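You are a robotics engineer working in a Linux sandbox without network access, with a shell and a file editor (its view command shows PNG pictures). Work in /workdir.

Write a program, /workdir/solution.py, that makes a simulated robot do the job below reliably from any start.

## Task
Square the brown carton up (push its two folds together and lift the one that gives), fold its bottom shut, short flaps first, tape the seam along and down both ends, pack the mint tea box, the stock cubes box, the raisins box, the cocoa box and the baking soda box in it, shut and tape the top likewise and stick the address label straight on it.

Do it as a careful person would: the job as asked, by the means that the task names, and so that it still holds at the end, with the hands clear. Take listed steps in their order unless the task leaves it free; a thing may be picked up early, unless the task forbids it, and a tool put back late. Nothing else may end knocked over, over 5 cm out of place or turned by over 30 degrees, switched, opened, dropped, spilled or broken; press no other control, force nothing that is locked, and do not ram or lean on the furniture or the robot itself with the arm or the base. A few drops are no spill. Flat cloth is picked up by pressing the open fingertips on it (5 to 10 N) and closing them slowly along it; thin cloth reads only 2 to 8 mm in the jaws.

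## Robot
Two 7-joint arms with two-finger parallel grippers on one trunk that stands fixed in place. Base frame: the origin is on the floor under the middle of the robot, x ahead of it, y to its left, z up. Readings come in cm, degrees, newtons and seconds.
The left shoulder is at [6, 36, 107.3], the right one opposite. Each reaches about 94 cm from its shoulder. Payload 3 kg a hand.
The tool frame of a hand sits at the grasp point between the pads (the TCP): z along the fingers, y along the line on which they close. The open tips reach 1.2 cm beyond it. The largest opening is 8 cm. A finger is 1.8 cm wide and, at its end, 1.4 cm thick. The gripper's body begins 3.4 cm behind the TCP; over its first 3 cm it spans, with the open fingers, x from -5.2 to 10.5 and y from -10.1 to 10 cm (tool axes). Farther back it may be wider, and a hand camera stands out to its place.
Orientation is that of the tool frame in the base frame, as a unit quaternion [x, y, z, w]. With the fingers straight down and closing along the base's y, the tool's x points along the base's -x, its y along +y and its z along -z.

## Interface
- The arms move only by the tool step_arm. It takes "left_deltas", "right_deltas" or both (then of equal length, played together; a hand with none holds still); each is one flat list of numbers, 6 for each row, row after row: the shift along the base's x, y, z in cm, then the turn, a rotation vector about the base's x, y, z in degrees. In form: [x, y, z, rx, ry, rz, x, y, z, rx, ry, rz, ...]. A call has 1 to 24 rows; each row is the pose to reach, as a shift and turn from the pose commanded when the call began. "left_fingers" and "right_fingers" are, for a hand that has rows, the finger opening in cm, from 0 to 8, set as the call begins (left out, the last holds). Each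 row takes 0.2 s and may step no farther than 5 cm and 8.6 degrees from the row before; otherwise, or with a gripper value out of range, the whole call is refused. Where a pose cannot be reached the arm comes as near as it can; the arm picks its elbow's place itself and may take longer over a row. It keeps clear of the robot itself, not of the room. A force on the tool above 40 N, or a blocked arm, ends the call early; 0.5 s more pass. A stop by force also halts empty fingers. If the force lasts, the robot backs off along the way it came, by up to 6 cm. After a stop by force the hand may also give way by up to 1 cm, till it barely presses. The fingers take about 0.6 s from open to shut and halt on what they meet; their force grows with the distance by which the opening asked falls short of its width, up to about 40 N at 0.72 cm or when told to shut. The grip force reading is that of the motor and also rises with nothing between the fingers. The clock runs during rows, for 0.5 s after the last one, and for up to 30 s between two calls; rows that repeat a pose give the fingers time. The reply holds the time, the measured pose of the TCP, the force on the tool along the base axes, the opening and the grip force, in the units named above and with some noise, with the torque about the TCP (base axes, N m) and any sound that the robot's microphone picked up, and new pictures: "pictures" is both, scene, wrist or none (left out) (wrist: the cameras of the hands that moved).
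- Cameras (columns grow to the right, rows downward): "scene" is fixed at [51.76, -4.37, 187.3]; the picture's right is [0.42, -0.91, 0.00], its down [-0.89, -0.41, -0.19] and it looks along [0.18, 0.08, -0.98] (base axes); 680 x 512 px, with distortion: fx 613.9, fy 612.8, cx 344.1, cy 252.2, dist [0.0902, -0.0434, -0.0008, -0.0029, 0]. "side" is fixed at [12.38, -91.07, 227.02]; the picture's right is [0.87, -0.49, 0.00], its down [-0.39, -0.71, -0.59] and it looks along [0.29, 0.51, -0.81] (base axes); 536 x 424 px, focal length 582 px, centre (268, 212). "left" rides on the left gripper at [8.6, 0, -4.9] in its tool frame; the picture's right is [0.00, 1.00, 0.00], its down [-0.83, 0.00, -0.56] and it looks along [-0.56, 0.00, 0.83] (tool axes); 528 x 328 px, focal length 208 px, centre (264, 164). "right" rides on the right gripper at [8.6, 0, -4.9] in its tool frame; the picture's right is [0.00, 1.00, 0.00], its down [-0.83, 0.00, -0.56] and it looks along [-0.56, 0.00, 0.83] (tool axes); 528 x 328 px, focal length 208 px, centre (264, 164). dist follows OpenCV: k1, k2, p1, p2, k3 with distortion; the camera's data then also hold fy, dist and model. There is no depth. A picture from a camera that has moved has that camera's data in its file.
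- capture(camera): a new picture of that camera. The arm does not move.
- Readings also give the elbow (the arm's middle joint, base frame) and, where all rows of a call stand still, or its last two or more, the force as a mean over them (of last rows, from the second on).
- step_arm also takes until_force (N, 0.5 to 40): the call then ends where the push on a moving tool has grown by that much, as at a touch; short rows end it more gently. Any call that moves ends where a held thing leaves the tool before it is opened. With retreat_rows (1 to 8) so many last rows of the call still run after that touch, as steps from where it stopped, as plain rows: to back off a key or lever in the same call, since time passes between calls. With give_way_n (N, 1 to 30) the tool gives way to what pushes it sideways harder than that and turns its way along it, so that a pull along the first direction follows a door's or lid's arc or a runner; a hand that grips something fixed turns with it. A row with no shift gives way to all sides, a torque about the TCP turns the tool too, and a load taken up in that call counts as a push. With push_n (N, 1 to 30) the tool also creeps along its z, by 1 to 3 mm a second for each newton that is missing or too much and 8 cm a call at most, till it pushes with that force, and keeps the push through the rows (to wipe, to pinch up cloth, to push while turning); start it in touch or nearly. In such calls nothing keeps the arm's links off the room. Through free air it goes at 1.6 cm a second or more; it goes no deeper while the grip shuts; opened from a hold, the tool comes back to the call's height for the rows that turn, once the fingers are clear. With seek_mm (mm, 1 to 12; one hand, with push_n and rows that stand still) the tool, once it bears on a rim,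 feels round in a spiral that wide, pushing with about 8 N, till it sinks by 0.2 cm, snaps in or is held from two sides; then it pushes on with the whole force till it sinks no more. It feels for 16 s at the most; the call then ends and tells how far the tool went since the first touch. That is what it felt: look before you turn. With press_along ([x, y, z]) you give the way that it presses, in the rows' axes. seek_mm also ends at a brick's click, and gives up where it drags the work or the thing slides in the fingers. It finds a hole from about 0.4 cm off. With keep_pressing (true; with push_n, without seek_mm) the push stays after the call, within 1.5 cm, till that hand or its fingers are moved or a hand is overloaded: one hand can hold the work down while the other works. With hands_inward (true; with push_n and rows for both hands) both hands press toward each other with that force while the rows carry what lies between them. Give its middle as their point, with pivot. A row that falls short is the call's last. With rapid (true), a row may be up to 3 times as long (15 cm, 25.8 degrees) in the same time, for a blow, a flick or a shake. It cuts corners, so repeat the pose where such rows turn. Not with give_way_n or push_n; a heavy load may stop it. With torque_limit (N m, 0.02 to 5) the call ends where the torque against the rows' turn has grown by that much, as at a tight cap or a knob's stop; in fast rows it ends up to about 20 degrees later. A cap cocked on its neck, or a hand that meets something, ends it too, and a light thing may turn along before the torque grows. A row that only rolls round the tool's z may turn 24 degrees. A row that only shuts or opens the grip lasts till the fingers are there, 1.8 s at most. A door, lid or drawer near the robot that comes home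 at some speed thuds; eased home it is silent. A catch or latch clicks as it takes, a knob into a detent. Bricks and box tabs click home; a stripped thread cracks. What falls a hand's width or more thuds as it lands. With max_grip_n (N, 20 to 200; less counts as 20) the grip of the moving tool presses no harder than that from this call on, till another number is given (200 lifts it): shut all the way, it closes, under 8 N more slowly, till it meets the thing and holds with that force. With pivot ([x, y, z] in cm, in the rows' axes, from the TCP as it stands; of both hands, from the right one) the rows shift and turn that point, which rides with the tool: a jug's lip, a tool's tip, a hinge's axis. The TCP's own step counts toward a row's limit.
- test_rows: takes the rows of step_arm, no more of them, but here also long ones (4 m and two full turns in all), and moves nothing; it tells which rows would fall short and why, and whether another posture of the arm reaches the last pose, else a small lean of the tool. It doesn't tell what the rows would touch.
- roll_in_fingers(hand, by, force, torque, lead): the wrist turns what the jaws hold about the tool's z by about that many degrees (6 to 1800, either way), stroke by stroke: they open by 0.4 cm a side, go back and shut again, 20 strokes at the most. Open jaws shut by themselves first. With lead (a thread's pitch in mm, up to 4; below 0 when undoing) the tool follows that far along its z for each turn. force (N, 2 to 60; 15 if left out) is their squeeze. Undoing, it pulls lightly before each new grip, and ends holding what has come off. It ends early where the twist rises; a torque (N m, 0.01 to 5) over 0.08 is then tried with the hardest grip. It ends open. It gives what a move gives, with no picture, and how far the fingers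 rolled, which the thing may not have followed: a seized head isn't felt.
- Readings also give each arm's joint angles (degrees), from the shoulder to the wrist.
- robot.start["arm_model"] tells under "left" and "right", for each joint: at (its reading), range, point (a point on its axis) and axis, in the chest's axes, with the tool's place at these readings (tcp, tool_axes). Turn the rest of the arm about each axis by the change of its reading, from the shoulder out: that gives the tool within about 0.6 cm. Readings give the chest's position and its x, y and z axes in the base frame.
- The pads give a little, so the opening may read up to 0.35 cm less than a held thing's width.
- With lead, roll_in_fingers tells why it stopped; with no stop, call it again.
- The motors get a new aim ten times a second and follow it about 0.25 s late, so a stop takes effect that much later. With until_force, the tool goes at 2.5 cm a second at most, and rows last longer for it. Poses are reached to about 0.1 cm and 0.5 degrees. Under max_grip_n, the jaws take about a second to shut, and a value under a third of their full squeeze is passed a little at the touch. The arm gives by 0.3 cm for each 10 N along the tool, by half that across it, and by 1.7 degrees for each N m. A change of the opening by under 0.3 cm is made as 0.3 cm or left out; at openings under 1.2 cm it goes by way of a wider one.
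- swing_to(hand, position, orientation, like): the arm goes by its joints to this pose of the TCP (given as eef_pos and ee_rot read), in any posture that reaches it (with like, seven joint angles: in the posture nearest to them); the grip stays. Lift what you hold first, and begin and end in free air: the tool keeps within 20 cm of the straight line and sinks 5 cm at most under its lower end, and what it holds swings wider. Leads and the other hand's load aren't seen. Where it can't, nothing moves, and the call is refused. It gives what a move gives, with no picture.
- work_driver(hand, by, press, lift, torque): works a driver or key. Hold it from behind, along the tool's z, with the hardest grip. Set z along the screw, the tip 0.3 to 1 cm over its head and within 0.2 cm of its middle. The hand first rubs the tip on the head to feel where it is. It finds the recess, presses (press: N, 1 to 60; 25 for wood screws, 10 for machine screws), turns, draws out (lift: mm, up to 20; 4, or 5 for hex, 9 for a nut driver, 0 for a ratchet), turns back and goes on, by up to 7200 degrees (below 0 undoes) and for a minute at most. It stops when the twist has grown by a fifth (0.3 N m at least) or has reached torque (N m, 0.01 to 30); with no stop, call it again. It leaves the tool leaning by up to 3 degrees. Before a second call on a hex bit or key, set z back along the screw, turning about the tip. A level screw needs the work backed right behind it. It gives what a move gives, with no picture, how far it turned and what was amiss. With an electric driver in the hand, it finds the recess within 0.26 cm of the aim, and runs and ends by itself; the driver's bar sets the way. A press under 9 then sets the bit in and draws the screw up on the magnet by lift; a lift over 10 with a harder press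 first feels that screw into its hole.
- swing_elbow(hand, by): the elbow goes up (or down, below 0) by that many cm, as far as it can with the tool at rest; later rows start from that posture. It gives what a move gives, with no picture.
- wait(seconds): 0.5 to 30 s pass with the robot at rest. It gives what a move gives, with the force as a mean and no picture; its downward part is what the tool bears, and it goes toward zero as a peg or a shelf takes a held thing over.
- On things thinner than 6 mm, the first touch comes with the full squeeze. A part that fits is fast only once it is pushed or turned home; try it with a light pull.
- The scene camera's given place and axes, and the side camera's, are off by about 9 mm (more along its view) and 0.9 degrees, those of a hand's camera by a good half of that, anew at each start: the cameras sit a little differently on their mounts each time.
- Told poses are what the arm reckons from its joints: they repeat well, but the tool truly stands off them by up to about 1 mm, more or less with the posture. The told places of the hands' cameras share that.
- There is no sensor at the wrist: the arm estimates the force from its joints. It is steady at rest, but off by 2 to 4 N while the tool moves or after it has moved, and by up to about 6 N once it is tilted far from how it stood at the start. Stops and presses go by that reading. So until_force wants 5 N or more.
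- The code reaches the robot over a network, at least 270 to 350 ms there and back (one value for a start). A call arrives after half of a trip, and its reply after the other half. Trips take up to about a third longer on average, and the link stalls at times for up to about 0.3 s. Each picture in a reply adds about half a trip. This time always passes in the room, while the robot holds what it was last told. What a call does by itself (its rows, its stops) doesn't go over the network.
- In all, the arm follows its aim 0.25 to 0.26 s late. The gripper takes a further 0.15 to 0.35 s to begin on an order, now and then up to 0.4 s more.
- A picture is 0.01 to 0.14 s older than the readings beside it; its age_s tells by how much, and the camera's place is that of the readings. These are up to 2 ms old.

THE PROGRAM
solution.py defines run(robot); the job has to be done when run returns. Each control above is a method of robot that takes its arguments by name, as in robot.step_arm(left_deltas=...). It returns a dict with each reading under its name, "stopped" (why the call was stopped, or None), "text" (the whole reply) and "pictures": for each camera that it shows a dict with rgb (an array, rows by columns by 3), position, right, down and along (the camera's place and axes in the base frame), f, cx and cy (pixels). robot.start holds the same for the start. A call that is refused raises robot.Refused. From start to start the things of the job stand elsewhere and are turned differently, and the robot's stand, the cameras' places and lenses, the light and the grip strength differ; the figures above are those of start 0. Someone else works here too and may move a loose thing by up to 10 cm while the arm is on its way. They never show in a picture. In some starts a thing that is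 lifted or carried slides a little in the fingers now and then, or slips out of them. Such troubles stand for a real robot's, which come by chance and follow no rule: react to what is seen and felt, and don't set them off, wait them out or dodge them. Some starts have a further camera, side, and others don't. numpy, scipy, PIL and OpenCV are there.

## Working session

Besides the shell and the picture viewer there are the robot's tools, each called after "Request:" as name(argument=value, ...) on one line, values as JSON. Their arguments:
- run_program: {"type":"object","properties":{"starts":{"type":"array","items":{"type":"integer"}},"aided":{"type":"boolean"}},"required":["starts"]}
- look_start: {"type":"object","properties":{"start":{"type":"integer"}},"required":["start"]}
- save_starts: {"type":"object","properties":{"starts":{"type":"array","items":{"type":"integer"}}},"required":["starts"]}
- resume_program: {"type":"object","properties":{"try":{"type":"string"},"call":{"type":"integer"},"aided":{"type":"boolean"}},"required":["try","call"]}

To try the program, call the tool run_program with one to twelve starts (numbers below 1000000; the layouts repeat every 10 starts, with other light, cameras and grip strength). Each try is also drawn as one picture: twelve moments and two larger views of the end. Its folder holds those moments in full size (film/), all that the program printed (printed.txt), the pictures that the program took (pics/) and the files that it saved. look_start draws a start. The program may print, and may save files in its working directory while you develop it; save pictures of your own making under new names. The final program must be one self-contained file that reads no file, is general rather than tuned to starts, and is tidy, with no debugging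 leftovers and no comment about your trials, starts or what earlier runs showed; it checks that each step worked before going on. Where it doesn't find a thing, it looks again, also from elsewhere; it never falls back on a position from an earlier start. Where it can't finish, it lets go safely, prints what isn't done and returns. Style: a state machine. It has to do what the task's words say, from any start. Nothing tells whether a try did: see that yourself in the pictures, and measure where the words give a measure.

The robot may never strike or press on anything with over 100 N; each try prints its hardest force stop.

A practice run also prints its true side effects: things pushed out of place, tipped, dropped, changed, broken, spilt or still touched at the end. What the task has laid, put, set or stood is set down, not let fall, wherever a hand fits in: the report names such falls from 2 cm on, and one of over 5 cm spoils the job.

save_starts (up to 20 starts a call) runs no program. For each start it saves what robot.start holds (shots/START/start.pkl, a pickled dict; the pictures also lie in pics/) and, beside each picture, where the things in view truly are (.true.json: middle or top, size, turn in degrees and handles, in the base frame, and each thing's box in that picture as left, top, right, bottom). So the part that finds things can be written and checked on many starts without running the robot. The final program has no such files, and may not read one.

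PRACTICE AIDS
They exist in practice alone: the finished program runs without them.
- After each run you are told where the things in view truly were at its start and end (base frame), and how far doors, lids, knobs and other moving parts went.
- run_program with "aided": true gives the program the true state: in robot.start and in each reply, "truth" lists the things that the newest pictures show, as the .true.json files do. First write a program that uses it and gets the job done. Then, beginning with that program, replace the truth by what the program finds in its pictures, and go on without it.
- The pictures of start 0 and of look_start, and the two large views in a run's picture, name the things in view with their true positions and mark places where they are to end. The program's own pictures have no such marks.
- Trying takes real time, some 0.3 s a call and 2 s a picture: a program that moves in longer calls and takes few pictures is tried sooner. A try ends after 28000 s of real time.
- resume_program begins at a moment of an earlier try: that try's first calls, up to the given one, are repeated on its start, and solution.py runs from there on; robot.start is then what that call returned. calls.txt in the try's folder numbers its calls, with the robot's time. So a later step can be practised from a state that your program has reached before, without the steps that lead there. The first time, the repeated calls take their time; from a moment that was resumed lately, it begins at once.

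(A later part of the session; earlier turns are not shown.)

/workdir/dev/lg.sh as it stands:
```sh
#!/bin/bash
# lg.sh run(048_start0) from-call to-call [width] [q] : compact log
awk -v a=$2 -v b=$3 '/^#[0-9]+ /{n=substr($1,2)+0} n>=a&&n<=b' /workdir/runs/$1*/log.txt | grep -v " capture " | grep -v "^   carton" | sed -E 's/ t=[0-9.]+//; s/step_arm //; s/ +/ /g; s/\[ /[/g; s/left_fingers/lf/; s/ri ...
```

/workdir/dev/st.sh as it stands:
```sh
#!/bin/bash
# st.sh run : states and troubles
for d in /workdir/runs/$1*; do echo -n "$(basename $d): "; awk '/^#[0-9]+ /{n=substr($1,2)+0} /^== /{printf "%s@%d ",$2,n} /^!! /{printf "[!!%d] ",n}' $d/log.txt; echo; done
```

Request:
run_program(starts=[34,35,36,37,38,39], aided=true)

```text
start 34: the program ran to its end; ended at 1626 s after 696 calls; force stops 0; side effects: none; picture: runs/097_start34/film.png
truly, at the start (base frame, cm): brown carton middle [65.6, 15.8, 74.2], turned -94.0 degrees; mint tea box middle [86.2, 22.9, 76.0], turned 31.0 degrees; brown carton inside top [61.2, 16.1, 81.8], turned -94.0 degrees; stock cubes box middle [67.4, 44.1, 75.3], turned -78.0 degrees; raisins box middle [84.2, 9.3, 75.6], turned 16.0 degrees; cocoa box middle [78.7, 45.8, 76.0], turned -113.0 degrees; baking soda box middle [91.5, 34.9, 75.5], turned -95.0 degrees; address label middle [61.5, -33.0, 81.5], turned -90.0 degrees; brown carton back wall middle [64.5, 0.8, 75.1], turned to 178.0 degrees (shut 90.0, open 0.0); brown carton back top flap middle [73.4, 0.2, 75.1], turned to 0.0 degrees (shut 90.0, open 0.0); brown carton back bottom flap middle [55.6, 1.5, 75.1], turned to 0.0 degrees (shut 90.0, open 0.0); green tape gun middle [72.9, -19.5, 76.9], turned 0.0 degrees; brown carton front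 top flap middle [74.5, 15.1, 74.2], turned to 0.0 degrees (shut 90.0, open 0.0); brown carton front bottom flap middle [56.8, 16.5, 74.2], turned to 0.0 degrees (shut 90.0, open 0.0); brown carton left wall middle [65.9, 19.3, 74.8], turned to 2.0 degrees (shut 90.0, open 0.0); brown carton left top flap middle [74.4, 18.6, 74.8], turned to 0.0 degrees (shut 90.0, open 0.0)
truly, at the end (base frame, cm): brown carton middle [63.6, 8.2, 79.2], turned -10.0 degrees; mint tea box middle [63.5, 4.4, 76.3], turned -100.0 degrees; brown carton inside top [62.3, 0.6, 74.8], turned -10.0 degrees; stock cubes box middle [61.9, -3.1, 75.6], turned -100.0 degrees; raisins box middle [62.0, -3.3, 78.5], turned 80.0 degrees; cocoa box middle [63.4, 4.4, 80.3], turned -100.0 degrees; baking soda box middle [62.0, -3.5, 81.6], turned 80.0 degrees; address label middle [63.5, 3.9, 84.5], turned -100.0 degrees; label feeder middle [64.5, -33.0, 77.7], turned -90.0 degrees; yellow ramekin middle [61.0, -48.0, 75.6], turned -90.0 degrees; brown carton left top flap middle [55.3, 2.0, 83.6], turned to 95.0 degrees (shut 90.0, open 0.0); brown carton left wall middle [51.6, 2.6, 79.2], turned to 87.5 degrees (shut 90.0, open 0.0); drawer peg middle [59.0, -61.9, 78.9], turned -90.0 degrees
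truly, parts that move: brown carton back wall turns from 90 (shut) to 0 (open) degrees: 178 at the start, 45.4 to 178 on the way, 92.5 at the end; brown carton back top flap turns from 90 (shut) to 0 (open) degrees: 0 at the start, -83.9 to 90.4 on the way, 90.3 at the end; brown carton back bottom flap turns from 90 (shut) to 0 (open) degrees: 0 at the start, -2.3 to 90.4 on the way, 90 at the end; brown carton front top flap turns from 90 (shut) to 0 (open) degrees: 0 at the start, -84.7 to 90.4 on the way, 90.4 at the end; brown carton front bottom flap turns from 90 (shut) to 0 (open) degrees: 0 at the start, -1.4 to 90.4 on the way, 90 at the end; brown carton left wall turns from 90 (shut) to 0 (open) degrees: 2 at the start, 2 to 134.7 on the way, 87.5 at the end; brown carton left top flap turns from 90 (shut) to 0 (open) degrees: 0 at the start, -38.2 to 157.3 on the way, 95 at the end; brown carton left bottom flap turns from 90 (shut) to 0 (open) degrees: 0 at the start, 0 to 155.6 on the way, 90.9 at the end
pack: the mint tea is not in the fingers
pack: a move ended early: stopped in row 24 (left hand): the held thing left the tool; the commanded pose is now the measured one
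pack: a move ended early: stopped in row 18 (left hand): the held thing left the tool; the commanded pose is now the measured one
pack: a move ended early: stopped in row 5 (left hand): the held thing left the tool; the commanded pose is now the measured one
start_tape: the gun has slid in the fingers
start_tape: the gun has slid in the fingers
start_tape: the tape does not stick
start_tape: the gun has slid in the fingers
press_label: a move ended early: refused: the controller broke the call off; the robot may have moved
recover: a move ended early: refused: the controller broke the call off; the robot may have moved
recover: a move ended early: refused: the controller broke the call off; the robot may have moved
recover: a move ended early: refused: the controller broke the call off; the robot may have moved
recover: a swing ended early: refused: the controller broke the call off; the robot may have moved
Not done: stick the label on

start 35: the program ran to its end; ended at 569 s after 256 calls; force stops 0; side effects: none; picture: runs/097_start35/film.png
truly, at the start (base frame, cm): brown carton middle [71.0, 10.5, 74.2], turned -90.0 degrees; mint tea box middle [62.8, 29.2, 76.0], turned 9.0 degrees; brown carton inside top [66.5, 10.5, 81.8], turned -90.0 degrees; stock cubes box middle [54.2, 34.7, 75.3], turned 86.0 degrees; raisins box middle [75.8, 28.9, 75.6], turned 68.0 degrees; cocoa box middle [81.0, 42.4, 76.0], turned 73.0 degrees; baking soda box middle [87.4, 31.5, 75.5], turned -64.0 degrees; address label middle [61.5, -38.0, 81.5], turned -90.0 degrees; brown carton back bottom flap middle [62.1, -4.5, 75.1], turned to 0.0 degrees (shut 90.0, open 0.0); brown carton back wall middle [71.0, -4.5, 75.1], turned to 178.0 degrees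 (shut 90.0, open 0.0); green tape gun middle [72.9, -24.5, 76.9], turned 0.0 degrees; label feeder middle [64.1, -38.0, 77.7], turned -90.0 degrees; brown carton back top flap middle [79.9, -4.5, 75.1], turned to 0.0 degrees (shut 90.0, open 0.0); brown carton front bottom flap middle [62.1, 10.5, 74.2], turned to 0.0 degrees (shut 90.0, open 0.0); brown carton left bottom flap middle [62.5, 14.0, 74.8], turned to 0.0 degrees (shut 90.0, open 0.0); brown carton left wall middle [71.0, 14.0, 74.8], turned to 2.0 degrees (shut 90.0, open 0.0)
truly, at the end (base frame, cm): brown carton middle [64.9, 6.4, 79.2], turned -9.0 degrees; mint tea box middle [64.5, 2.7, 76.4], turned 81.0 degrees; brown carton inside top [63.7, -1.2, 74.8], turned -9.0 degrees; stock cubes box middle [63.5, -4.7, 75.7], turned -98.0 degrees; raisins box middle [63.4, -5.1, 78.6], turned 81.0 degrees; cocoa box middle [81.0, 42.4, 76.0], turned 73.0 degrees; baking soda box middle [87.4, 31.5, 75.5], turned -64.0 degrees; address label middle [61.5, -38.0, 81.5], turned -90.0 degrees; brown carton back top flap middle [62.7, -11.6, 86.9], turned to -47.6 degrees (shut 90.0, open 0.0); label feeder middle [64.1, -38.0, 77.7], turned -90.0 degrees; brown carton left top flap middle [51.7, 0.6, 87.5], turned to -18.8 degrees (shut 90.0, open 0.0); brown carton front top flap middle [65.3, 9.2, 86.9], turned to -47.9 degrees (shut 90.0, open 0.0); yellow ramekin middle [61.0, -53.0, 75.6], turned -90.0 degrees
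truly, parts that move: brown carton back bottom flap turns from 90 (shut) to 0 (open) degrees: 0 at the start, -2.3 to 90.4 on the way, 90.1 at the end; brown carton back wall turns from 90 (shut) to 0 (open) degrees: 178 at the start, 45.3 to 178 on the way, 92.6 at the end; brown carton back top flap turns from 90 (shut) to 0 (open) degrees: 0 at the start, -84.1 to 1.2 on the way, -47.6 at the end; brown carton front bottom flap turns from 90 (shut) to 0 (open) degrees: 0 at the start, -1.4 to 90.4 on the way, 90.2 at the end; brown carton left bottom flap turns from 90 (shut) to 0 (open) degrees: 0 at the start, 0 to 152.7 on the way, 89.9 at the end; brown carton left wall turns from 90 (shut) to 0 (open) degrees: 2 at the start, 2 to 134.7 on the way, 87.4 at the end; brown carton right wall turns from 90 (shut) to 0 (open) degrees: 2 at the start, 2 to 134.7 on the way, 87.4 at the end; brown carton right bottom flap turns from 90 (shut) to 0 (open) degrees: -0 at the start, -0 to 155.3 on the way, 90.7 at the end
pack: the cocoa box cannot be reached
pack: the cocoa box cannot be reached
pack: the cocoa box cannot be reached
pack: the cocoa box cannot be reached
pack: the cocoa box cannot be reached
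Not done: pack the boxes; fold its top shut; tape its top; stick the label on

start 36: the program ran to its end; ended at 1379 s after 645 calls; force stops 0; side effects: none; picture: runs/097_start36/film.png
truly, at the start (base frame, cm): brown carton middle [64.7, 11.6, 74.2], turned -82.0 degrees; mint tea box middle [60.7, 31.1, 76.0], turned 122.0 degrees; brown carton inside top [60.3, 11.0, 81.8], turned -82.0 degrees; stock cubes box middle [58.1, 41.6, 75.3], turned -165.0 degrees; raisins box middle [73.4, 32.3, 75.6], turned 95.0 degrees; cocoa box middle [70.2, 41.3, 76.0], turned -153.0 degrees; baking soda box middle [86.9, 29.4, 75.5], turned 37.0 degrees; address label middle [63.2, -39.3, 81.5], turned -84.0 degrees; brown carton back wall middle [66.9, -3.2, 75.1], turned to 178.0 degrees (shut 90.0, open 0.0); brown carton right wall middle [67.4, -6.7, 74.4], turned to 2.0 degrees (shut 90.0, open 0.0); brown carton back bottom flap middle [58.1, -4.5, 75.1], turned to 0.0 degrees (shut 90.0, open 0.0); brown carton back top flap middle [75.6, -1.9, 75.1], turned to 0.0 degrees (shut 90.0, open 0.0); brown carton right bottom flap middle [58.9, -7.9, 74.4], turned to -0.0 degrees (shut 90.0, open 0.0); green tape gun middle [69.1, -23.8, 76.9], turned -1.0 degrees; brown carton front bottom flap middle [55.9, 10.4, 74.2], turned to 0.0 degrees (shut 90.0, open 0.0); brown carton left wall middle [64.2, 15.1, 74.8], turned to 2.0 degrees (shut 90.0, open 0.0)
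truly, at the end (base frame, cm): brown carton middle [66.3, 6.3, 79.2], turned -13.0 degrees; mint tea box middle [65.8, 2.6, 76.4], turned 77.0 degrees; brown carton inside top [64.6, -1.1, 74.8], turned -13.0 degrees; stock cubes box middle [64.0, -4.6, 75.6], turned 77.0 degrees; raisins box middle [63.9, -5.0, 78.5], turned -103.0 degrees; cocoa box middle [65.7, 2.6, 80.4], turned 77.0 degrees; baking soda box middle [64.0, -5.0, 81.6], turned -103.0 degrees; address label middle [66.4, 1.7, 84.5], turned -103.0 degrees; label feeder middle [65.8, -39.1, 77.7], turned -84.0 degrees; yellow ramekin middle [61.0, -53.0, 75.6], turned -90.0 degrees
truly, parts that move: brown carton back wall turns from 90 (shut) to 0 (open) degrees: 178 at the start, 45 to 178 on the way, 92.5 at the end; brown carton right wall turns from 90 (shut) to 0 (open) degrees: 2 at the start, 2 to 135 on the way, 87.5 at the end; brown carton back bottom flap turns from 90 (shut) to 0 (open) degrees: 0 at the start, -2.4 to 90.4 on the way, 90 at the end; brown carton back top flap turns from 90 (shut) to 0 (open) degrees: 0 at the start, -84.9 to 90.4 on the way, 90.2 at the end; brown carton right bottom flap turns from 90 (shut) to 0 (open) degrees: -0 at the start, -0 to 155.9 on the way, 90.8 at the end; brown carton front bottom flap turns from 90 (shut) to 0 (open) degrees: 0 at the start, -1.4 to 90.4 on the way, 90 at the end; brown carton left wall turns from 90 (shut) to 0 (open) degrees: 2 at the start, 2 to 135 on the way, 87.5 at the end; brown carton left bottom flap turns from 90 (shut) to 0 (open) degrees: 0 at the start, 0 to 153.2 on the way, 89.7 at the end
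make_room: a move ended early: stopped in row 5 (left hand): the held thing left the tool; the commanded pose is now the measured one
pack: a move ended early: stopped in row 7 (left hand): the held thing left the tool; the commanded pose is now the measured one
pack: a move ended early: stopped in row 3 (left hand): the held thing left the tool; the commanded pose is now the measured one
pack: a move ended early: stopped in row 3 (left hand): the held thing left the tool; the commanded pose is now the measured one
check_tape: tape is missing
check_tape: tape is missing
The carton is packed, taped and labelled.

start 37: the program ran to its end; ended at 1096 s after 508 calls; force stops 0; side effects: lp label is still touched; picture: runs/097_start37/film.png
truly, at the start (base frame, cm): brown carton middle [68.4, 10.9, 74.2], turned -78.0 degrees; mint tea box middle [63.6, 31.1, 76.0], turned 95.0 degrees; brown carton inside top [64.0, 10.0, 81.8], turned -78.0 degrees; stock cubes box middle [92.8, 29.0, 75.3], turned 89.0 degrees; raisins box middle [77.1, 30.0, 75.6], turned 73.0 degrees; cocoa box middle [74.3, 39.8, 76.0], turned -95.0 degrees; baking soda box middle [92.9, 38.8, 75.5], turned -155.0 degrees; address label middle [66.5, -39.2, 81.5], turned -99.0 degrees; brown carton back bottom flap middle [62.7, -5.6, 75.1], turned to 0.0 degrees (shut 90.0, open 0.0); brown carton left bottom flap middle [59.3, 12.6, 74.8], turned to 0.0 degrees (shut 90.0, open 0.0); brown carton back wall middle [71.4, -3.8, 75.1], turned to 178.0 degrees (shut 90.0, open 0.0); brown carton front bottom flap middle [59.7, 9.1, 74.2], turned to 0.0 degrees (shut 90.0, open 0.0); brown carton left wall middle [67.7, 14.3, 74.8], turned to 2.0 degrees (shut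 90.0, open 0.0); label feeder middle [69.1, -39.6, 77.7], turned -99.0 degrees; green tape gun middle [78.5, -23.2, 76.9], turned -3.0 degrees; brown carton left top flap middle [76.0, 16.1, 74.8], turned to 0.0 degrees (shut 90.0, open 0.0)
truly, at the end (base frame, cm): brown carton middle [68.5, 5.3, 79.2], turned -8.0 degrees; mint tea box middle [68.4, 1.6, 76.3], turned 82.0 degrees; brown carton inside top [67.4, -2.3, 74.8], turned -8.0 degrees; stock cubes box middle [67.1, -6.1, 75.6], turned -98.0 degrees; raisins box middle [67.0, -6.3, 78.5], turned 81.0 degrees; cocoa box middle [68.5, 1.5, 80.3], turned -99.0 degrees; baking soda box middle [67.0, -6.4, 81.6], turned 82.0 degrees; address label middle [61.5, -38.3, 92.0], turned -99.0 degrees; label feeder middle [69.1, -39.6, 77.7], turned -99.0 degrees; yellow ramekin middle [66.0, -53.0, 75.6], turned -90.0 degrees; brown carton back wall middle [66.9, -9.9, 79.2], turned to 92.5 degrees (shut 90.0, open 0.0); green tape gun middle [78.6, -22.7, 76.9], turned -2.0 degrees; drawer peg middle [64.0, -66.9, 78.9], turned -90.0 degrees; yellow ramekin middle [82.0, -51.5, 75.6], turned -90.0 degrees; brown carton back top flap middle [67.4, -6.2, 84.3], turned to 90.3 degrees (shut 90.0, open 0.0); blue dessert bowl middle [74.5, -61.5, 76.6], turned -90.0 degrees
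truly, parts that move: brown carton back bottom flap turns from 90 (shut) to 0 (open) degrees: 0 at the start, -2.3 to 90.4 on the way, 90 at the end; brown carton left bottom flap turns from 90 (shut) to 0 (open) degrees: 0 at the start, 0 to 153 on the way, 89.7 at the end; brown carton back wall turns from 90 (shut) to 0 (open) degrees: 178 at the start, 45 to 178 on the way, 92.5 at the end; brown carton front bottom flap turns from 90 (shut) to 0 (open) degrees: 0 at the start, -1.4 to 90.4 on the way, 90 at the end; brown carton left wall turns from 90 (shut) to 0 (open) degrees: 2 at the start, 2 to 135 on the way, 87.5 at the end; brown carton left top flap turns from 90 (shut) to 0 (open) degrees: 0 at the start, -36.4 to 157.5 on the way, 95.2 at the end; brown carton back top flap turns from 90 (shut) to 0 (open) degrees: 0 at the start, -84.7 to 90.3 on the way, 90.3 at the end; brown carton right bottom flap turns from 90 (shut) to 0 (open) degrees: -0 at the start, -0 to 154.9 on the way, 90.3 at the end
start_tape: the tape does not stick
take_label: a move ended early: stopped in row 4 (right hand): the held thing left the tool; the commanded pose is now the measured one
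take_label: a swing ended early: refused: it found no way there; nothing moved
recover: a swing ended early: refused: it found no way there; nothing moved
recover: a swing ended early: refused: it found no way there; nothing moved
recover: a swing ended early: refused: it found no way there; nothing moved
The hands are not clear of the work.
Not done: stick the label on

start 38: the program ran to its end; ended at 518 s after 242 calls; force stops 0; side effects: none; picture: runs/097_start38/film.png
truly, at the start (base frame, cm): brown carton middle [71.0, 10.5, 74.2], turned -90.0 degrees; mint tea box middle [67.2, 27.9, 76.0], turned 135.0 degrees; brown carton inside top [66.6, 10.5, 81.8], turned -90.0 degrees; stock cubes box middle [90.6, 25.7, 75.3], turned 81.0 degrees; raisins box middle [58.2, 30.1, 75.6], turned -82.0 degrees; cocoa box middle [71.9, 39.6, 76.0], turned -143.0 degrees; baking soda box middle [55.1, 16.6, 75.5], turned 72.0 degrees; address label middle [66.9, -38.9, 81.5], turned -106.0 degrees; brown carton back bottom flap middle [62.1, -4.5, 75.1], turned to 0.0 degrees (shut 90.0, open 0.0); brown carton left bottom flap middle [62.5, 14.0, 74.8], turned to 0.0 degrees (shut 90.0, open 0.0); brown carton back wall middle [71.0, -4.5, 75.1], turned to 178.0 degrees (shut 90.0, open 0.0); brown carton front bottom flap middle [62.1, 10.5, 74.2], turned to 0.0 degrees (shut 90.0, open 0.0); brown carton left wall middle [71.0, 14.0, 74.8], turned to 2.0 degrees (shut 90.0, open 0.0); green tape gun middle [77.3, -21.5, 76.9], turned -2.0 degrees; label feeder middle [69.4, -39.7, 77.7], turned -106.0 degrees; brown carton back top flap middle [79.9, -4.5, 75.1], turned to 0.0 degrees (shut 90.0, open 0.0)
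truly, at the end (base frame, cm): brown carton middle [64.8, 6.3, 79.2], turned -7.0 degrees; mint tea box middle [59.0, 39.3, 76.0], turned 1.0 degrees; brown carton inside top [63.9, -1.3, 74.8], turned -7.0 degrees; stock cubes box middle [90.6, 25.7, 75.3], turned 81.0 degrees; raisins box middle [58.2, 30.1, 75.6], turned -82.0 degrees; cocoa box middle [71.9, 39.6, 76.0], turned -143.0 degrees; baking soda box middle [81.1, 35.2, 75.5], turned 45.0 degrees; address label middle [66.9, -38.9, 81.5], turned -106.0 degrees; brown carton back top flap middle [63.2, -11.8, 86.9], turned to -47.7 degrees (shut 90.0, open 0.0); brown carton left top flap middle [51.8, 0.2, 87.5], turned to -19.5 degrees (shut 90.0, open 0.0); brown carton front top flap middle [65.2, 9.1, 86.9], turned to -47.4 degrees (shut 90.0, open 0.0); yellow ramekin middle [61.0, -53.0, 75.6], turned -90.0 degrees; label feeder middle [69.4, -39.7, 77.7], turned -106.0 degrees
truly, parts that move: brown carton back bottom flap turns from 90 (shut) to 0 (open) degrees: 0 at the start, -2.3 to 90.4 on the way, 90.2 at the end; brown carton left bottom flap turns from 90 (shut) to 0 (open) degrees: 0 at the start, 0 to 153.2 on the way, 90 at the end; brown carton back wall turns from 90 (shut) to 0 (open) degrees: 178 at the start, 45.5 to 178 on the way, 92.6 at the end; brown carton front bottom flap turns from 90 (shut) to 0 (open) degrees: 0 at the start, -1.4 to 90.4 on the way, 90.3 at the end; brown carton left wall turns from 90 (shut) to 0 (open) degrees: 2 at the start, 2 to 134.5 on the way, 87.4 at the end; brown carton back top flap turns from 90 (shut) to 0 (open) degrees: 0 at the start, -84.3 to 1.2 on the way, -47.7 at the end; brown carton right wall turns from 90 (shut) to 0 (open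) degrees: 2 at the start, 2 to 134.5 on the way, 87.4 at the end; brown carton right bottom flap turns from 90 (shut) to 0 (open) degrees: -0 at the start, -0 to 155.2 on the way, 90.6 at the end
pack: the left arm does not reach that far
pack: the left arm does not reach that far
pack: the left arm does not reach that far
pack: the left arm does not reach that far
pack: the left arm does not reach that far
Not done: pack the boxes; fold its top shut; tape its top; stick the label on

start 39: the program ran to its end; ended at 1084 s after 475 calls; force stops 0; side effects: none; picture: runs/097_start39/film.png
truly, at the start (base frame, cm): brown carton middle [71.0, 5.5, 74.2], turned -90.0 degrees; mint tea box middle [88.3, 26.6, 76.0], turned 0.0 degrees; brown carton inside top [66.5, 5.5, 81.8], turned -90.0 degrees; stock cubes box middle [63.3, 37.8, 75.3], turned -98.0 degrees; raisins box middle [73.5, 26.0, 75.6], turned -38.0 degrees; cocoa box middle [83.9, 36.7, 76.0], turned -64.0 degrees; baking soda box middle [89.7, 19.0, 75.5], turned -88.0 degrees; address label middle [61.5, -43.0, 81.5], turned -90.0 degrees; brown carton back bottom flap middle [62.1, -9.5, 75.1], turned to 0.0 degrees (shut 90.0, open 0.0); brown carton back wall middle [71.0, -9.5, 75.1], turned to 178.0 degrees (shut 90.0, open 0.0); brown carton left bottom flap middle [62.5, 9.0, 74.8], turned to 0.0 degrees (shut 90.0, open 0.0); brown carton front bottom flap middle [62.1, 5.5, 74.2], turned to 0.0 degrees (shut 90.0, open 0.0); brown carton left wall middle [71.0, 9.0, 74.8], turned to 2.0 degrees (shut 90.0, open 0.0); brown carton back top flap middle [79.9, -9.5, 75.1], turned to 0.0 degrees (shut 90.0, open 0.0); green tape gun middle [72.9, -29.5,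 76.9], turned 0.0 degrees; brown carton front top flap middle [79.9, 5.5, 74.2], turned to 0.0 degrees (shut 90.0, open 0.0)
truly, at the end (base frame, cm): brown carton middle [65.5, 4.9, 79.2], turned -9.0 degrees; mint tea box middle [65.1, 1.2, 76.3], turned -99.0 degrees; brown carton inside top [64.3, -2.7, 74.8], turned -9.0 degrees; stock cubes box middle [64.0, -6.6, 75.6], turned 81.0 degrees; raisins box middle [63.9, -6.8, 78.5], turned 81.0 degrees; cocoa box middle [65.2, 1.1, 80.3], turned 81.0 degrees; baking soda box middle [63.9, -6.9, 81.6], turned 81.0 degrees; address label middle [65.1, 0.8, 84.5], turned -99.0 degrees; label feeder middle [64.1, -43.0, 77.7], turned -90.0 degrees; brown carton left top flap middle [57.3, -1.5, 83.6], turned to 95.1 degrees (shut 90.0, open 0.0); brown carton back top flap middle [64.3, -6.6, 84.3], turned to 90.2 degrees (shut 90.0, open 0.0)
truly, parts that move: brown carton back bottom flap turns from 90 (shut) to 0 (open) degrees: 0 at the start, -2.3 to 90.5 on the way, 90 at the end; brown carton back wall turns from 90 (shut) to 0 (open) degrees: 178 at the start, 45 to 178 on the way, 92.4 at the end; brown carton left bottom flap turns from 90 (shut) to 0 (open) degrees: 0 at the start, 0 to 151.5 on the way, 89.7 at the end; brown carton front bottom flap turns from 90 (shut) to 0 (open) degrees: 0 at the start, -1.4 to 90.4 on the way, 90 at the end; brown carton left wall turns from 90 (shut) to 0 (open) degrees: 2 at the start, 2 to 135 on the way, 87.6 at the end; brown carton back top flap turns from 90 (shut) to 0 (open) degrees: 0 at the start, -83.6 to 90.4 on the way, 90.2 at the end; brown carton front top flap turns from 90 (shut) to 0 (open) degrees: 0 at the start, -83.3 to 90.5 on the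 way, 90.4 at the end; brown carton right bottom flap turns from 90 (shut) to 0 (open) degrees: -0 at the start, -0 to 157.2 on the way, 91.6 at the end
take_label: a move ended early: stopped in row 4 (right hand): the held thing left the tool; the commanded pose is now the measured one
The carton is packed, taped and labelled.
```

```bash
cd /workdir/dev; ./st.sh 097_start34; ./st.sh 097_start36 ; grep -n -B7 "left the tool" ../runs/097_start34/log.txt | grep -v "capture\|   fit" | sed -E 's/ [qM]=\[[^]]*\]//g; s/stops so far: [0-9]+ ;//; s/the commanded pose.*//' | cut -c1-200; tail -n 22 ../runs/097_start34/log.txt | sed -E 's/ [qM]=\[[^]]*\]//g' | cut -c1-200 | head -14
```

```text
097_start34: survey@0 make_room@14 make_room@25 slide_flat@25 square_up@25 stand_up@42 fold_short_flaps@61 fold_long_flaps@71 take_gun@82 start_tape@97 tape_seam@112 end_tape@122 return_gun@132 check_tape@143 turn_over@153 spread_flaps@172 pack@196 [!!202] recover@202 pack@205 pack@210 [!!218] recover@218 pack@221 pack@226 pack@237 pack@253 [!!261] recover@261 pack@263 pack@267 [!!274] recover@274 pack@276 pack@278 pack@300 pack@324 pack@341 pack@353 fold_short_flaps@380 fold_long_flaps@390 take_gun@402 start_tape@433 [!!438] recover@438 find_gun@448 take_gun@455 start_tape@462 [!!474] recover@474 find_gun@486 find_gun@498 find_gun@514 take_gun@521 start_tape@536 [!!552] recover@552 find_gun@563 take_gun@569 start_tape@576 [!!581] recover@581 find_gun@591 take_gun@597 start_tape@604 tape_seam@619 end_tape@629 return_gun@639 check_tape@650 take_label@660 lay_label@672 press_label@679 [!!680] recover@680 [!!681] recover@681 [!!682] recover@682 [!!685] recover@685 [!!691] 
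097_start36: survey@0 make_room@14 [!!21] recover@21 make_room@23 make_room@25 make_room@35 slide_flat@35 make_room@45 slide_flat@45 square_up@45 stand_up@62 fold_short_flaps@81 fold_long_flaps@91 take_gun@102 start_tape@117 tape_seam@132 end_tape@142 return_gun@152 check_tape@163 turn_over@174 spread_flaps@193 pack@212 pack@227 pack@245 pack@262 [!!271] recover@271 pack@273 pack@275 pack@292 [!!298] recover@298 pack@300 [!!306] recover@306 pack@308 pack@310 fold_short_flaps@331 fold_long_flaps@341 take_gun@353 start_tape@384 tape_seam@399 end_tape@409 return_gun@419 check_tape@430 [!!441] recover@441 take_gun@446 start_tape@469 tape_seam@484 end_tape@494 return_gun@504 check_tape@515 [!!525] recover@525 take_gun@530 start_tape@546 tape_seam@561 end_tape@571 return_gun@581 check_tape@592 take_label@603 lay_label@618 press_label@625 
312-#213 step_arm  t=475.0 |l n=3 p=[90.2 17.6 80.1] F=[-0.6  0.9  1.3] o=7.97 
313-#214 step_arm until_force=10 t=477.0 |l n=5 p=[90.2 17.6 77.2] F=[-1.8  1.5  1.3] o=7.97 
314-#215 step_arm max_grip_n=200 left_fingers=0.0 t=478.8 |l n=4 p=[90.2 17.6 77.2] F=[-1.8  1.   1.4] o=6.78 
315-#216 step_arm  t=480.2 |l n=3 p=[90.2 17.5 82. ] F=[-1.   1.8 -0.2] o=6.78 
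316-#217 step_arm  t=486.0 |l n=24 p=[87.  21.  81.6] F=[-1.5  0.9  0.4] o=6.78 
317:#218 step_arm  t=491.6 |l n=24 p=[83.7 24.4 81.6] F=[-0.9  0.   0.7] o=4.99 stopped in row 24 (left hand): the held thing left the tool; 
318:!! a move ended early: stopped in row 24 (left hand): the held thing left the tool; 
--
374-#256 step_arm  t=575.8 |l n=3 p=[67.9 41.9 79.7] F=[0.4 0.6 0.6] o=6.78 
375-#257 step_arm until_force=10 t=577.7 |l n=5 p=[68.  41.9 76.7] F=[-0.4  0.1  0.9] o=6.78 
376-#258 step_arm max_grip_n=200 left_fingers=0.0 t=579.9 |l n=4 p=[67.9 41.9 76.7] F=[-0.5  0.2  1. ] o=4.74 
377-#259 step_arm  t=581.3 |l n=3 p=[67.9 41.9 81.7] F=[ 0.7 -0.3 -1. ] o=4.74 
380:#261 step_arm  t=586.8 |l n=24 p=[66.7 24.3 96.2] F=[-0.2  1.1  1.1] o=0.0 heard: thud ; stopped in row 18 (left hand): the held thing left the tool; 
381:!! a move ended early: stopped in row 18 (left hand): the held thing left the tool; 
--
401-#268 step_arm left_fingers=6.8 t=604.0 |l n=12 p=[67.5 27.6 84.5] F=[0.  0.3 0.6] o=6.82 
404-#270 step_arm  t=606.0 |l n=3 p=[67.4 27.8 79.6] F=[-1.   0.6 -0.1] o=6.82 
405-#271 step_arm until_force=10 t=608.2 |l n=5 p=[67.4 27.7 76.6] F=[-0.2 -0.3  0.1] o=6.82 
406-#272 step_arm max_grip_n=200 left_fingers=0.0 t=610.7 |l n=4 p=[67.4 27.7 76.6] F=[-0.3 -0.5  0.1] o=4.77 
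407-#273 step_arm  t=612.1 |l n=3 p=[67.4 27.8 81.5] F=[-0.5 -0.8 -0.8] o=4.77 
408:#274 step_arm  t=613.7 |l n=21 p=[67.5 28.  81.2] F=[-0.1 -0.7  1.3] o=0.99 stopped in row 5 (left hand): the held thing left the tool; 
409:!! a move ended early: stopped in row 5 (left hand): the held thing left the tool; 
!! a move ended early: refused: the controller broke the call off; the robot may have moved
   carton [ 62.7   0.6 -10.4  92.8  90.   90.   90.   90. ] {'lbf': 91, 'fbf': 90, 'bw': 92, 'bbf': 90, 'btf': 90, 'lw': 88, 'rw': 88, 'rbf': 90, 'rtf': 91, 'ltf': 95, 'ftf': 90} cpu 0.4
== recover
#683 step_arm  t=1604.9 |l n=12 p=[ 57.   16.9 100.6] F=[ 0.4 -0.5  0.5] o=7.97 |r n=12 p=[ 24.1 -97.4 127.2] F=[1.  0.4 2.3] o=2.02 right hand out of reach, approached as far as the arm can: row 2 (r
#684 step_arm  t=1606.5 |l n=4 p=[ 56.9  32.  100.6] F=[-0.3 -0.5  0.2] o=7.97 |r n=4 p=[ 24.1 -97.5 127.2] F=[ 1.5 -0.1  2. ] o=2.02 
#685 step_arm REFUSED the controller broke the call off; the robot may have moved
!! a move ended early: refused: the controller broke the call off; the robot may have moved
   carton [ 62.7   0.6 -10.4  92.8  90.   90.   90.   90. ] {'lbf': 91, 'fbf': 90, 'bw': 92, 'bbf': 90, 'btf': 90, 'lw': 88, 'rw': 88, 'rbf': 90, 'rtf': 91, 'ltf': 95, 'ftf': 90} cpu 0.7
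== recover
#686 step_arm  t=1611.0 |l n=1 p=[ 36.  34. 106.] F=[0.5 0.1 0.1] o=7.97 |r n=1 p=[ 24.1 -97.4 127.2] F=[0.7 0.6 1.9] o=2.02 
#687 step_arm  t=1612.0 |l n=1 p=[ 36.  34. 106.] F=[0.6 0.1 0. ] o=7.97 
#688 swing_to hand=left t=1613.3 |l n=0 p=[ 36.  42. 106.] F=[-0.3 -0.4 -0.6] o=7.97 
#689 step_arm  t=1614.5 |l n=2 p=[ 36.   34.  106.1] F=[ 0.4 -0.3  0.2] o=7.97 
#690 step_arm  t=1615.5 |r n=1 p=[ 24.1 -97.5 127.2] F=[0.4 0.5 1.9] o=2.02 
```

```bash
cd /workdir/runs; for d in 097_* 089_*; do echo $d $(ls -l --time-style=+%H:%M $d | awk '{print $6}' | sort | sed -n '2p;$p' | tr '\n' ' ') $(grep -o "cpu [0-9.]*" $d/log.txt | awk '{s+=$2} END {print s}'); done; ls 097_start34 | grep -v "view_\|state_"; tail -3 097_start34/calls.txt; ls -l --time-style=+%H:%M:%S 097_start34/state_* | awk '{print $6,$7}' | sed 's/097_start34.//' | awk 'NR%6==0' | tr '\n' ' '; uptime; ps aux --sort=-%cpu | head -4 | cut -c1-150
```

```text
097_start34 00:00 18:40 123.8
097_start35 00:00 16:38 22.7
097_start36 00:00 17:08 35.3
097_start37 00:00 16:47 39.6
097_start38 00:00 16:37 14
097_start39 00:00 16:46 26.7
089_start30 00:00 14:33 10.5
089_start31 00:00 14:51 25.3
089_start32 00:00 14:30 23.1
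089_start33 00:00 14:50 29.8
calls.txt
film
film.png
log.txt
pics
printed.txt
solution.py
689 1621.5 s step_arm
690 1624.4 s swing_to
691 1625.6 s step_arm
16:30:28 state_042_stand_up.pkl 16:34:05 state_122_end_tape.pkl 16:36:42 state_202_recover.pkl 16:37:43 state_237_pack.pkl 16:38:50 state_276_pack.pkl 16:42:23 state_380_fold_short_flaps.pkl 16:44:50 state_455_take_gun.pkl 16:48:05 state_521_take_gun.pkl 16:50:37 state_581_recover.pkl 16:53:42 state_639_return_gun.pkl 17:23:51 state_681_recover.pkl  18:41:35 up 13:05,  0 users,  load average: 0.17, 0.06, 0.02
USER       PID %CPU %MEM    VSZ   RSS TTY      STAT START   TIME COMMAND
root         1  0.2  0.3  67192 14372 ?        S<Ll 05:35   2:16 /process_api --firecracker-init --addr 0.0.0.0:2024 --max-ws-buffer-size 32768 --bloc
root     14022  0.1  0.0      0     0 ?        I    18:39   0:00 [kdamond.0]
```

```bash
cd /workdir/dev; ./lg.sh 097_start34 672 682 260 q;  ./lg.sh 097_start34 196 218 230 q
```

```text
#672 |r p=[36.0 -34.0 106.] F=[-0.3 -0.2 -0.1] q=[-17, -49, 20, 160, 16, 68, -10] 
== lay_label
#673 |r p=[58.6 4.8 97.4] F=[-0.3 -2.1 1.7] q=[-85, -33, 122, 118, -22, 20, -12] 
 fit carton 1 views [62.7 0.6 -10.4 92.8 90.0 90.0 90.0 90.0] -> [62.7 0.6 -10.3 92.8 90.0 90.0 90.0 90.0] 0.90
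#675 |r p=[59.2 4.8 88.0] F=[0.6 -1.5 2.5] q=[-91, -45, 128, 117, -18, 11, -9] 
#676 |r p=[59.1 4.8 87.6] F=[1.4 -0.6 2.3] q=[-91, -46, 128, 117, -18, 10, -8] 
#677 max_grip_n=200 rf=2.0 |r p=[59.1 4.8 87.6] F=[0.0 -1.0 2.6] q=[-91, -45, 128, 117, -18, 11, -9] 
#678 |r p=[54.0 5.7 88.2] F=[0.0 -1.7 0.3] q=[-81, -43, 124, 123, -18, 12, -5] 
#679 |r p=[49.0 6.6 93.3] F=[0.5 -1.4 0.5] q=[-68, -35, 115, 128, -23, 19, -2] 
== press_label
#680 REFUSED the controller broke the call off; the robot may have moved
!! a move ended early: refused: the controller broke the call off; the robot may have moved
== recover
#681 REFUSED the controller broke the call off; the robot may have moved
!! a move ended early: refused: the controller broke the call off; the robot may have moved
== recover
#682 REFUSED the controller broke the call off; the robot may have moved
!! a move ended early: refused: the controller broke the call off; the robot may have moved
== recover
#196 |r p=[36.0 -34.1 106.0] F=[0.7 -1.9 -0.6] q=[-3, -47, 6, 161, 5, 65, -1] 
== pack
#197 lf=8.0 |l p=[82.8 22.4 95.6] F=[-1.4 -0.3 0.6] q=[26, 45, -27, 78, 50, 53, 81] 
#198 lf=8.0 |l p=[85.9 23.2 85.4] F=[-1.2 1.3 1.4] q=[21, 59, -23, 67, 56, 50, 97] 
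 fit mint tea 1 views [86.2 22.7 31.9] -> [86.3 22.7 32.0] 0.94
#200 |l p=[86.0 23.2 80.5] F=[-1.4 0.5 0.4] q=[19, 65, -21, 64, 57, 47, 96] 
#201 until_force=10 |l p=[86.1 23.1 77.3] F=[-2.3 0.6 1.4] q=[18, 68, -20, 61, 58, 46, 95] 
#202 max_grip_n=200 lf=0.0 |l p=[86.0 23.1 77.3] F=[-2.3 0.6 1.2] q=[18, 68, -20, 61, 58, 46, 95] 
!! the mint tea is not in the fingers
== recover
#203 max_grip_n=200 lf=8.0 |l p=[86.0 23.1 77.3] F=[-2.3 0.6 1.3] q=[18, 68, -20, 61, 58, 46, 95] 
#204 |l p=[36.0 33.9 106.0] F=[-0.9 -1.2 0.0] q=[31, -50, -25, 160, -20, 69, 22] |r p=[36.0 -34.0 106.] F=[-0.5 -1.1 -0.8] q=[-3, -46, 6, 160, 5, 66, -1] 
#205 swing_to hand=left |l p=[36.0 34.0 106.] F=[-0.8 0.3 0.6] q=[2, -46, 2, 161, 2, 66, 3] 
== pack
#206 |l p=[36.0 34.0 106.] F=[-0.7 0.3 0.5] q=[2, -46, 2, 161, 2, 66, 3] |r p=[36.1 -34.0 106.0] F=[-0.1 -0.8 -0.6] q=[-3, -46, 6, 160, 5, 66, -1] 
#207 lf=8.0 |l p=[36.0 34.0 106.] F=[-0.8 0.3 0.5] q=[2, -46, 2, 161, 2, 66, 3] 
#208 swing_to hand=left |l p=[86.0 31.2 100.3] F=[-0.7 0.2 0.7] q=[6, 45, -10, 68, 37, 58, 104] 
#209 |l p=[86.0 23.2 85.5] F=[-0.9 1.1 2.4] q=[11, 57, -8, 68, 42, 44, 102] 
 fit mint tea 1 views [86.3 22.7 32.0] -> [86.3 22.7 32.0] 0.00
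 fit mint tea 1 views [91.3 16.2 32.0] -> [90.5 16.9 31.7] 1.00
 fit mint tea 1 views [89.8 20.7 200.0] -> [88.5 20.1 211.3] 0.40
 fit mint tea 1 views [92.8 11.7 32.0] -> [93.1 12.6 31.9] 0.42
== pack
#211 lf=8.0 |l p=[90.0 17.6 85.2] F=[-1.6 1.5 1.0] q=[9, 68, -1, 52, 48, 42, 100] 
 fit mint tea 1 views [90.5 16.9 31.7] -> [90.6 16.9 32.1] 1.00
#213 |l p=[90.2 17.6 80.1] F=[-0.6 0.9 1.3] q=[9, 75, 0, 45, 47, 41, 100] 
#214 until_force=10 |l p=[90.2 17.6 77.2] F=[-1.8 1.5 1.3] q=[9, 82, 0, 38, 46, 42, 101] 
#215 max_grip_n=200 lf=0.0 |l p=[90.2 17.6 77.2] F=[-1.8 1.0 1.4] q=[9, 82, 0, 38, 46, 42, 101] 
#216 |l p=[90.2 17.5 82.0] F=[-1.0 1.8 -0.2] q=[9, 72, 0, 48, 47, 42, 100] 
#217 |l p=[87.0 21.0 81.6] F=[-1.5 0.9 0.4] q=[1, 60, 14, 76, 22, 13, -23] 
#218 |l p=[83.7 24.4 81.6] F=[-0.9 0.0 0.7] q=[3, 54, 2, 89, -37, -2, -96] stopped in row 24 (left hand): the held thing left the tool; 
!! a move ended early: stopped in row 24 (left hand): the held thing left the tool; 
== recover
```

```bash
cd /workdir/dev; sed -n '675,691p' ../runs/097_start34/calls.txt | tr '\n' ';'; echo; ls -l --time-style=+%H:%M:%S ../runs/097_start34/state_6[6-9]* | awk '{print $6,$7}' | sed 's/...runs.097_start34.//' | tr '\n' ' '; echo; grep "^#683\|^#684" ../runs/097_start34/log.txt | sed -E 's/\|l[^|]*//' | cut -c1-420; for r in 097_start36 097_start39 089_start31; do grep -A3 "^== lay_label" ../runs/$r/log.txt | grep "^#" | grep -v capture | sed -E 's/\|l[^|]*//; s/ [FM]=\[[^]]*\]//g' | cut -c1-130; done; ./st.sh 097_start37 | grep -o "take_label.*"; ./st.sh 097_start39 | grep -o "take_label.*"
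```

```text
675 1584.6 s step_arm;676 1586.0 s step_arm;677 1588.0 s step_arm;678 1591.0 s step_arm;679 1592.6 s step_arm;680 1604.9 s step_arm;681 1606.5 s step_arm;682 1611.0 s step_arm;683 1612.0 s step_arm;684 1613.3 s swing_to;685 1614.5 s step_arm;686 1615.5 s step_arm;687 1619.5 s step_arm;688 1620.5 s step_arm;689 1621.5 s step_arm;690 1624.4 s swing_to;691 1625.6 s step_arm;
16:54:29 state_660_take_label.pkl 16:54:56 state_672_lay_label.pkl 17:04:27 state_679_press_label.pkl 17:14:09 state_680_recover.pkl 17:23:51 state_681_recover.pkl 17:33:37 state_682_recover.pkl 17:52:55 state_685_recover.pkl 
#683 step_arm  t=1604.9 |r n=12 p=[ 24.1 -97.4 127.2] F=[1.  0.4 2.3] M=[-0.22, 0.04, 0.31] o=2.02 q=[-106, 56, 71, 28, -2, 122, 86] right hand out of reach, approached as far as the arm can: row 2 (row 2: the arm is stretched; short by 2.5 cm and 5.0 degrees)
#684 step_arm  t=1606.5 |r n=4 p=[ 24.1 -97.5 127.2] F=[ 1.5 -0.1  2. ] M=[-0.13, 0.11, 0.41] o=2.02 q=[-106, 57, 71, 28, -2, 122, 86] 
#619 step_arm  t=1328.2 |r n=12 p=[61.1  3.  97.5] o=0.0 q=[12, 24, 30, 111, -74, 44, 15] 
#449 step_arm  t=1030.9 |r n=12 p=[60.2  1.  97.5] o=0.02 q=[10, 20, 30, 116, -76, 39, 14] 
#457 step_arm  t=995.2 |r n=12 p=[58.1  8.7 97.4] o=0.05 q=[111, 66, -76, 110, 47, 32, -56] 
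take_label@448 [!!454] recover@454 take_label@462 [!!476] recover@476 [!!480] recover@480 [!!484] recover@484 [!!488] 
take_label@421 [!!427] recover@427 take_label@436 lay_label@448 press_label@455 
```

View /workdir/runs/097_start34/film.png

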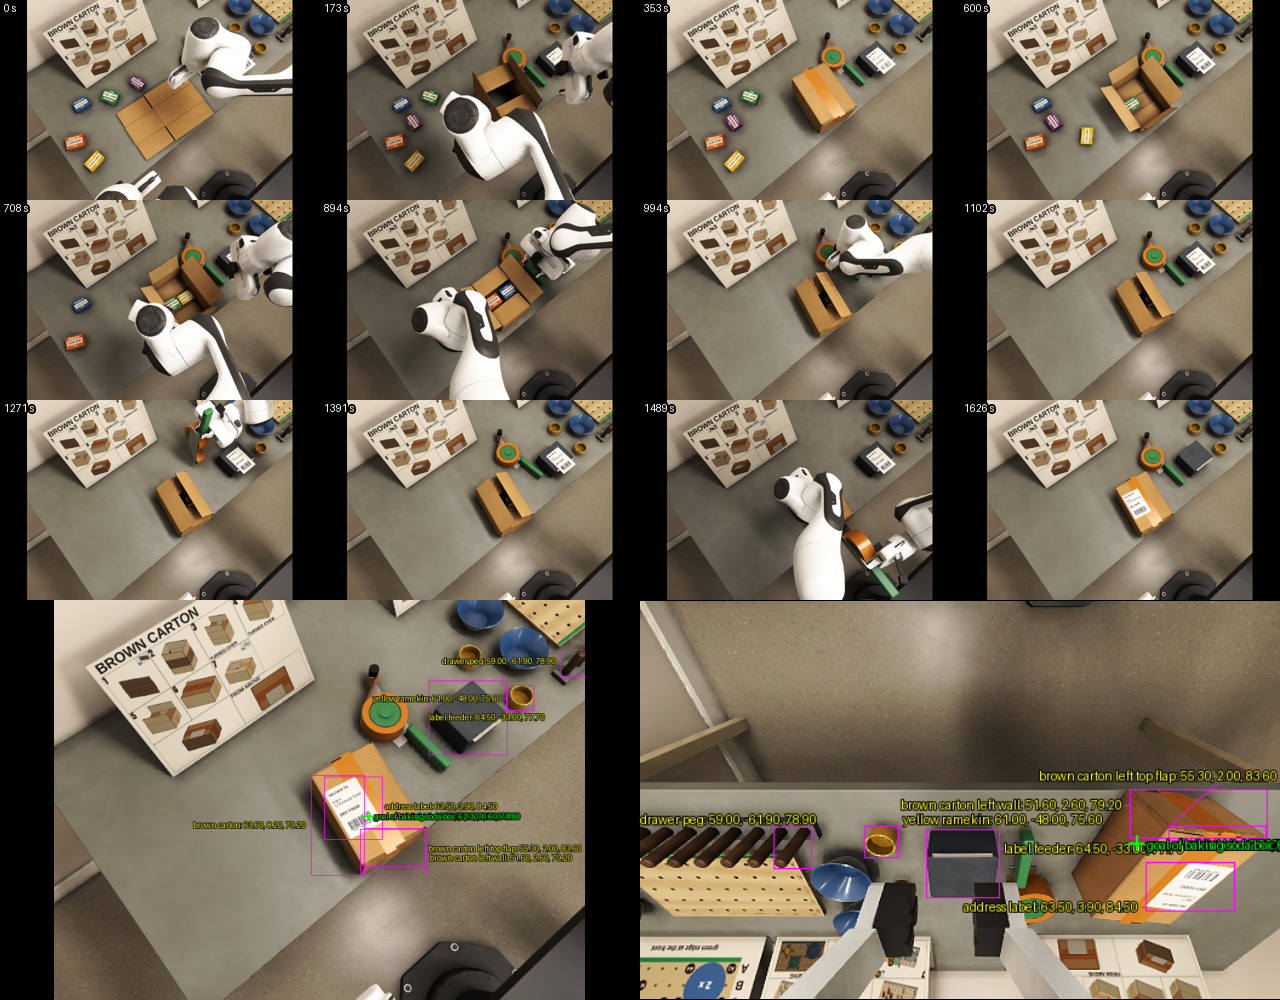

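```bash
cd /workdir/dev; cat > qs.py <<'E'
import re,sys,glob,collections
for d in sorted(sum((glob.glob(f'/workdir/runs/{r}*') for r in sys.argv[1:]),[])):
    st=None; out=collections.OrderedDict()
    for l in open(d+'/log.txt'):
        if l.startswith('== '): st=l[3:].strip()
        for h,q in re.findall(r'\|(\w) [^|]*q=(\[[^]]*\])',l):
            q=eval(q)
            if abs(q[0])>65 or abs(q[2])>65: out.setdefault((st,h),(l.split()[0],q))
    print(d[-11:],[(k[0],k[1],v[0],v[1][:3]) for k,v in out.items()])
E
python3 qs.py 097 089_start31 089_start33; ./lg.sh 097_start37 448 480 230 q | sed -E 's/\|l[^|]*//' ; grep "^#45[2-4]" ../runs/097_start37/log.txt | grep -o "^#[0-9]*\|o=[0-9.]*" | tr '\n' ' '
```

```text
089_start31 [('survey', 'r', '#6', [69, 20, -32]), ('tape', 'l', '#354', [-38, 68, 66]), ('lay_label', 'r', '#457', [111, 66, -76]), ('press_label', 'r', '#464', [124, 35, -97])]
089_start33 [('survey', 'r', '#6', [69, 28, -32]), ('tape', 'r', '#115', [-46, 62, 69]), ('tape', 'l', '#391', [-43, 77, 72])]
097_start34 [('survey', 'r', '#6', [68, 17, -27]), ('tape_seam', 'l', '#624', [-34, 75, 69]), ('lay_label', 'r', '#673', [-85, -33, 122]), ('recover', 'r', '#683', [-106, 56, 71])]
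097_start35 []
097_start36 [('tape_seam', 'l', '#404', [-31, 79, 71])]
097_start37 [('tape_seam', 'l', '#411', [-24, 77, 66])]
097_start38 []
097_start39 [('tape_seam', 'l', '#384', [-29, 80, 72]), ('recover', 'r', '#430', [-85, 10, 67])]
== take_label
#449 |r p=[36.0 -34.1 106.0] F=[-1.5 -2.0 -0.5] q=[-17, -49, 19, 160, 16, 68, -10] 
#450 swing_to hand=right |r p=[57.9 -37.7 96.4] F=[-3.6 -1.0 0.6] q=[13, 4, -6, 154, 32, -20, -108] 
#451 rf=3.0 |r p=[58.1 -37.7 88.6] F=[-2.1 -0.8 -0.6] q=[13, 13, -7, 148, 31, -12, -106] 
 fit label 1 views [66.3 -39.1 -9.2] -> [66.4 -39.4 -9.0] 0.94
#453 |r p=[62.0 -38.7 82.7] F=[-1.3 -1.2 0.8] q=[2, 27, 1, 139, 22, -17, -101] 
#454 max_grip_n=200 rf=1.4 |r p=[62.0 -38.7 83.2] F=[-1.9 -1.0 2.0] q=[2, 26, 1, 140, 21, -18, -100] stopped in row 4 (right hand): the held thing left the tool; 
!! a move ended early: stopped in row 4 (right hand): the held thing left the tool; 
== recover
#455 |r p=[62.0 -38.7 89.1] F=[-1.5 -2.0 0.3] q=[13, 17, -10, 142, 25, -9, -102] 
#456 
#457 |r p=[35.9 -34.0 105.8] F=[-1.0 -1.8 -0.5] q=[37, -53, -30, 160, -26, 71, 26] 
#458 swing_to hand=right |r p=[36.0 -34.0 106.] F=[-1.5 -1.6 -1.0] q=[2, -46, 2, 161, 2, 66, 2] 
#459 |r p=[56.8 -15.9 100.6] F=[-1.4 -1.7 0.5] q=[20, 0, 1, 133, 12, 37, -40] 
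 fit carton 3 views [67.6 -2.4 -8.3 93.0 90.0 90.0 90.0 90.0] -> [67.6 -2.4 -8.3 92.7 85.4 83.5 87.7 89.6] 0.91
== take_label
#463 |r p=[36.0 -34.0 106.] F=[0.0 -2.1 -0.6] q=[2, -46, 2, 161, 1, 65, 3] 
#464 swing_to hand=right |r p=[58.0 -38.1 96.4] F=[-2.5 -0.4 -0.1] q=[13, 3, -8, 154, 28, -20, -105] 
#465 rf=3.0 |r p=[58.1 -38.1 88.6] F=[-1.0 -1.1 0.6] q=[12, 13, -8, 149, 25, -12, -102] 
 fit label 1 views [66.4 -39.4 -9.0] -> [66.4 -39.4 -9.2] 0.90
#467 |r p=[62.0 -38.7 82.6] F=[-2.9 -1.5 0.1] q=[4, 27, -2, 140, 18, -17, -97] 
#468 max_grip_n=200 rf=1.4 |r p=[62.0 -38.7 82.7] F=[-2.0 -0.9 0.2] q=[4, 27, -2, 140, 18, -17, -97] 
#469 |r p=[62.0 -38.7 83.4] F=[-0.9 -0.5 -0.7] q=[4, 26, -2, 140, 18, -16, -97] 
#470 max_grip_n=200 rf=0.0 |r p=[62.3 -38.7 84.1] F=[0.9 -1.9 13.2] q=[4, 25, -2, 140, 18, -17, -97] 
#471 |r p=[62.0 -38.6 87.6] F=[-2.1 -1.8 -0.1] q=[11, 19, -9, 142, 20, -10, -98] 
#472 |r p=[57.9 -38.0 96.4] F=[-1.5 -1.8 1.2] q=[20, 4, -14, 154, 29, -20, -105] 
#474 |r p=[57.9 -38.0 96.4] F=[-1.9 -1.7 1.3] q=[20, 4, -14, 154, 29, -20, -105] 
#475 |r p=[58.0 -38.0 96.8] F=[-2.1 -1.7 0.3] q=[21, 3, -14, 154, 31, -20, -107] 
#476 swing_to REFUSED it found no way there; nothing moved
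!! a swing ended early: refused: it found no way there; nothing moved
== recover
#477 |r p=[58.0 -38.0 96.8] F=[-2.2 -1.4 0.5] q=[21, 3, -14, 154, 31, -20, -107] 
#478 
#479 |r p=[58.0 -38.0 96.9] F=[-2.4 -1.0 0.5] q=[21, 3, -14, 153, 32, -20, -108] 
#480 swing_to REFUSED it found no way there; nothing moved
!! a swing ended early: refused: it found no way there; nothing moved
== recover
#452 #453 o=2.98 #454 o=1.02 
```

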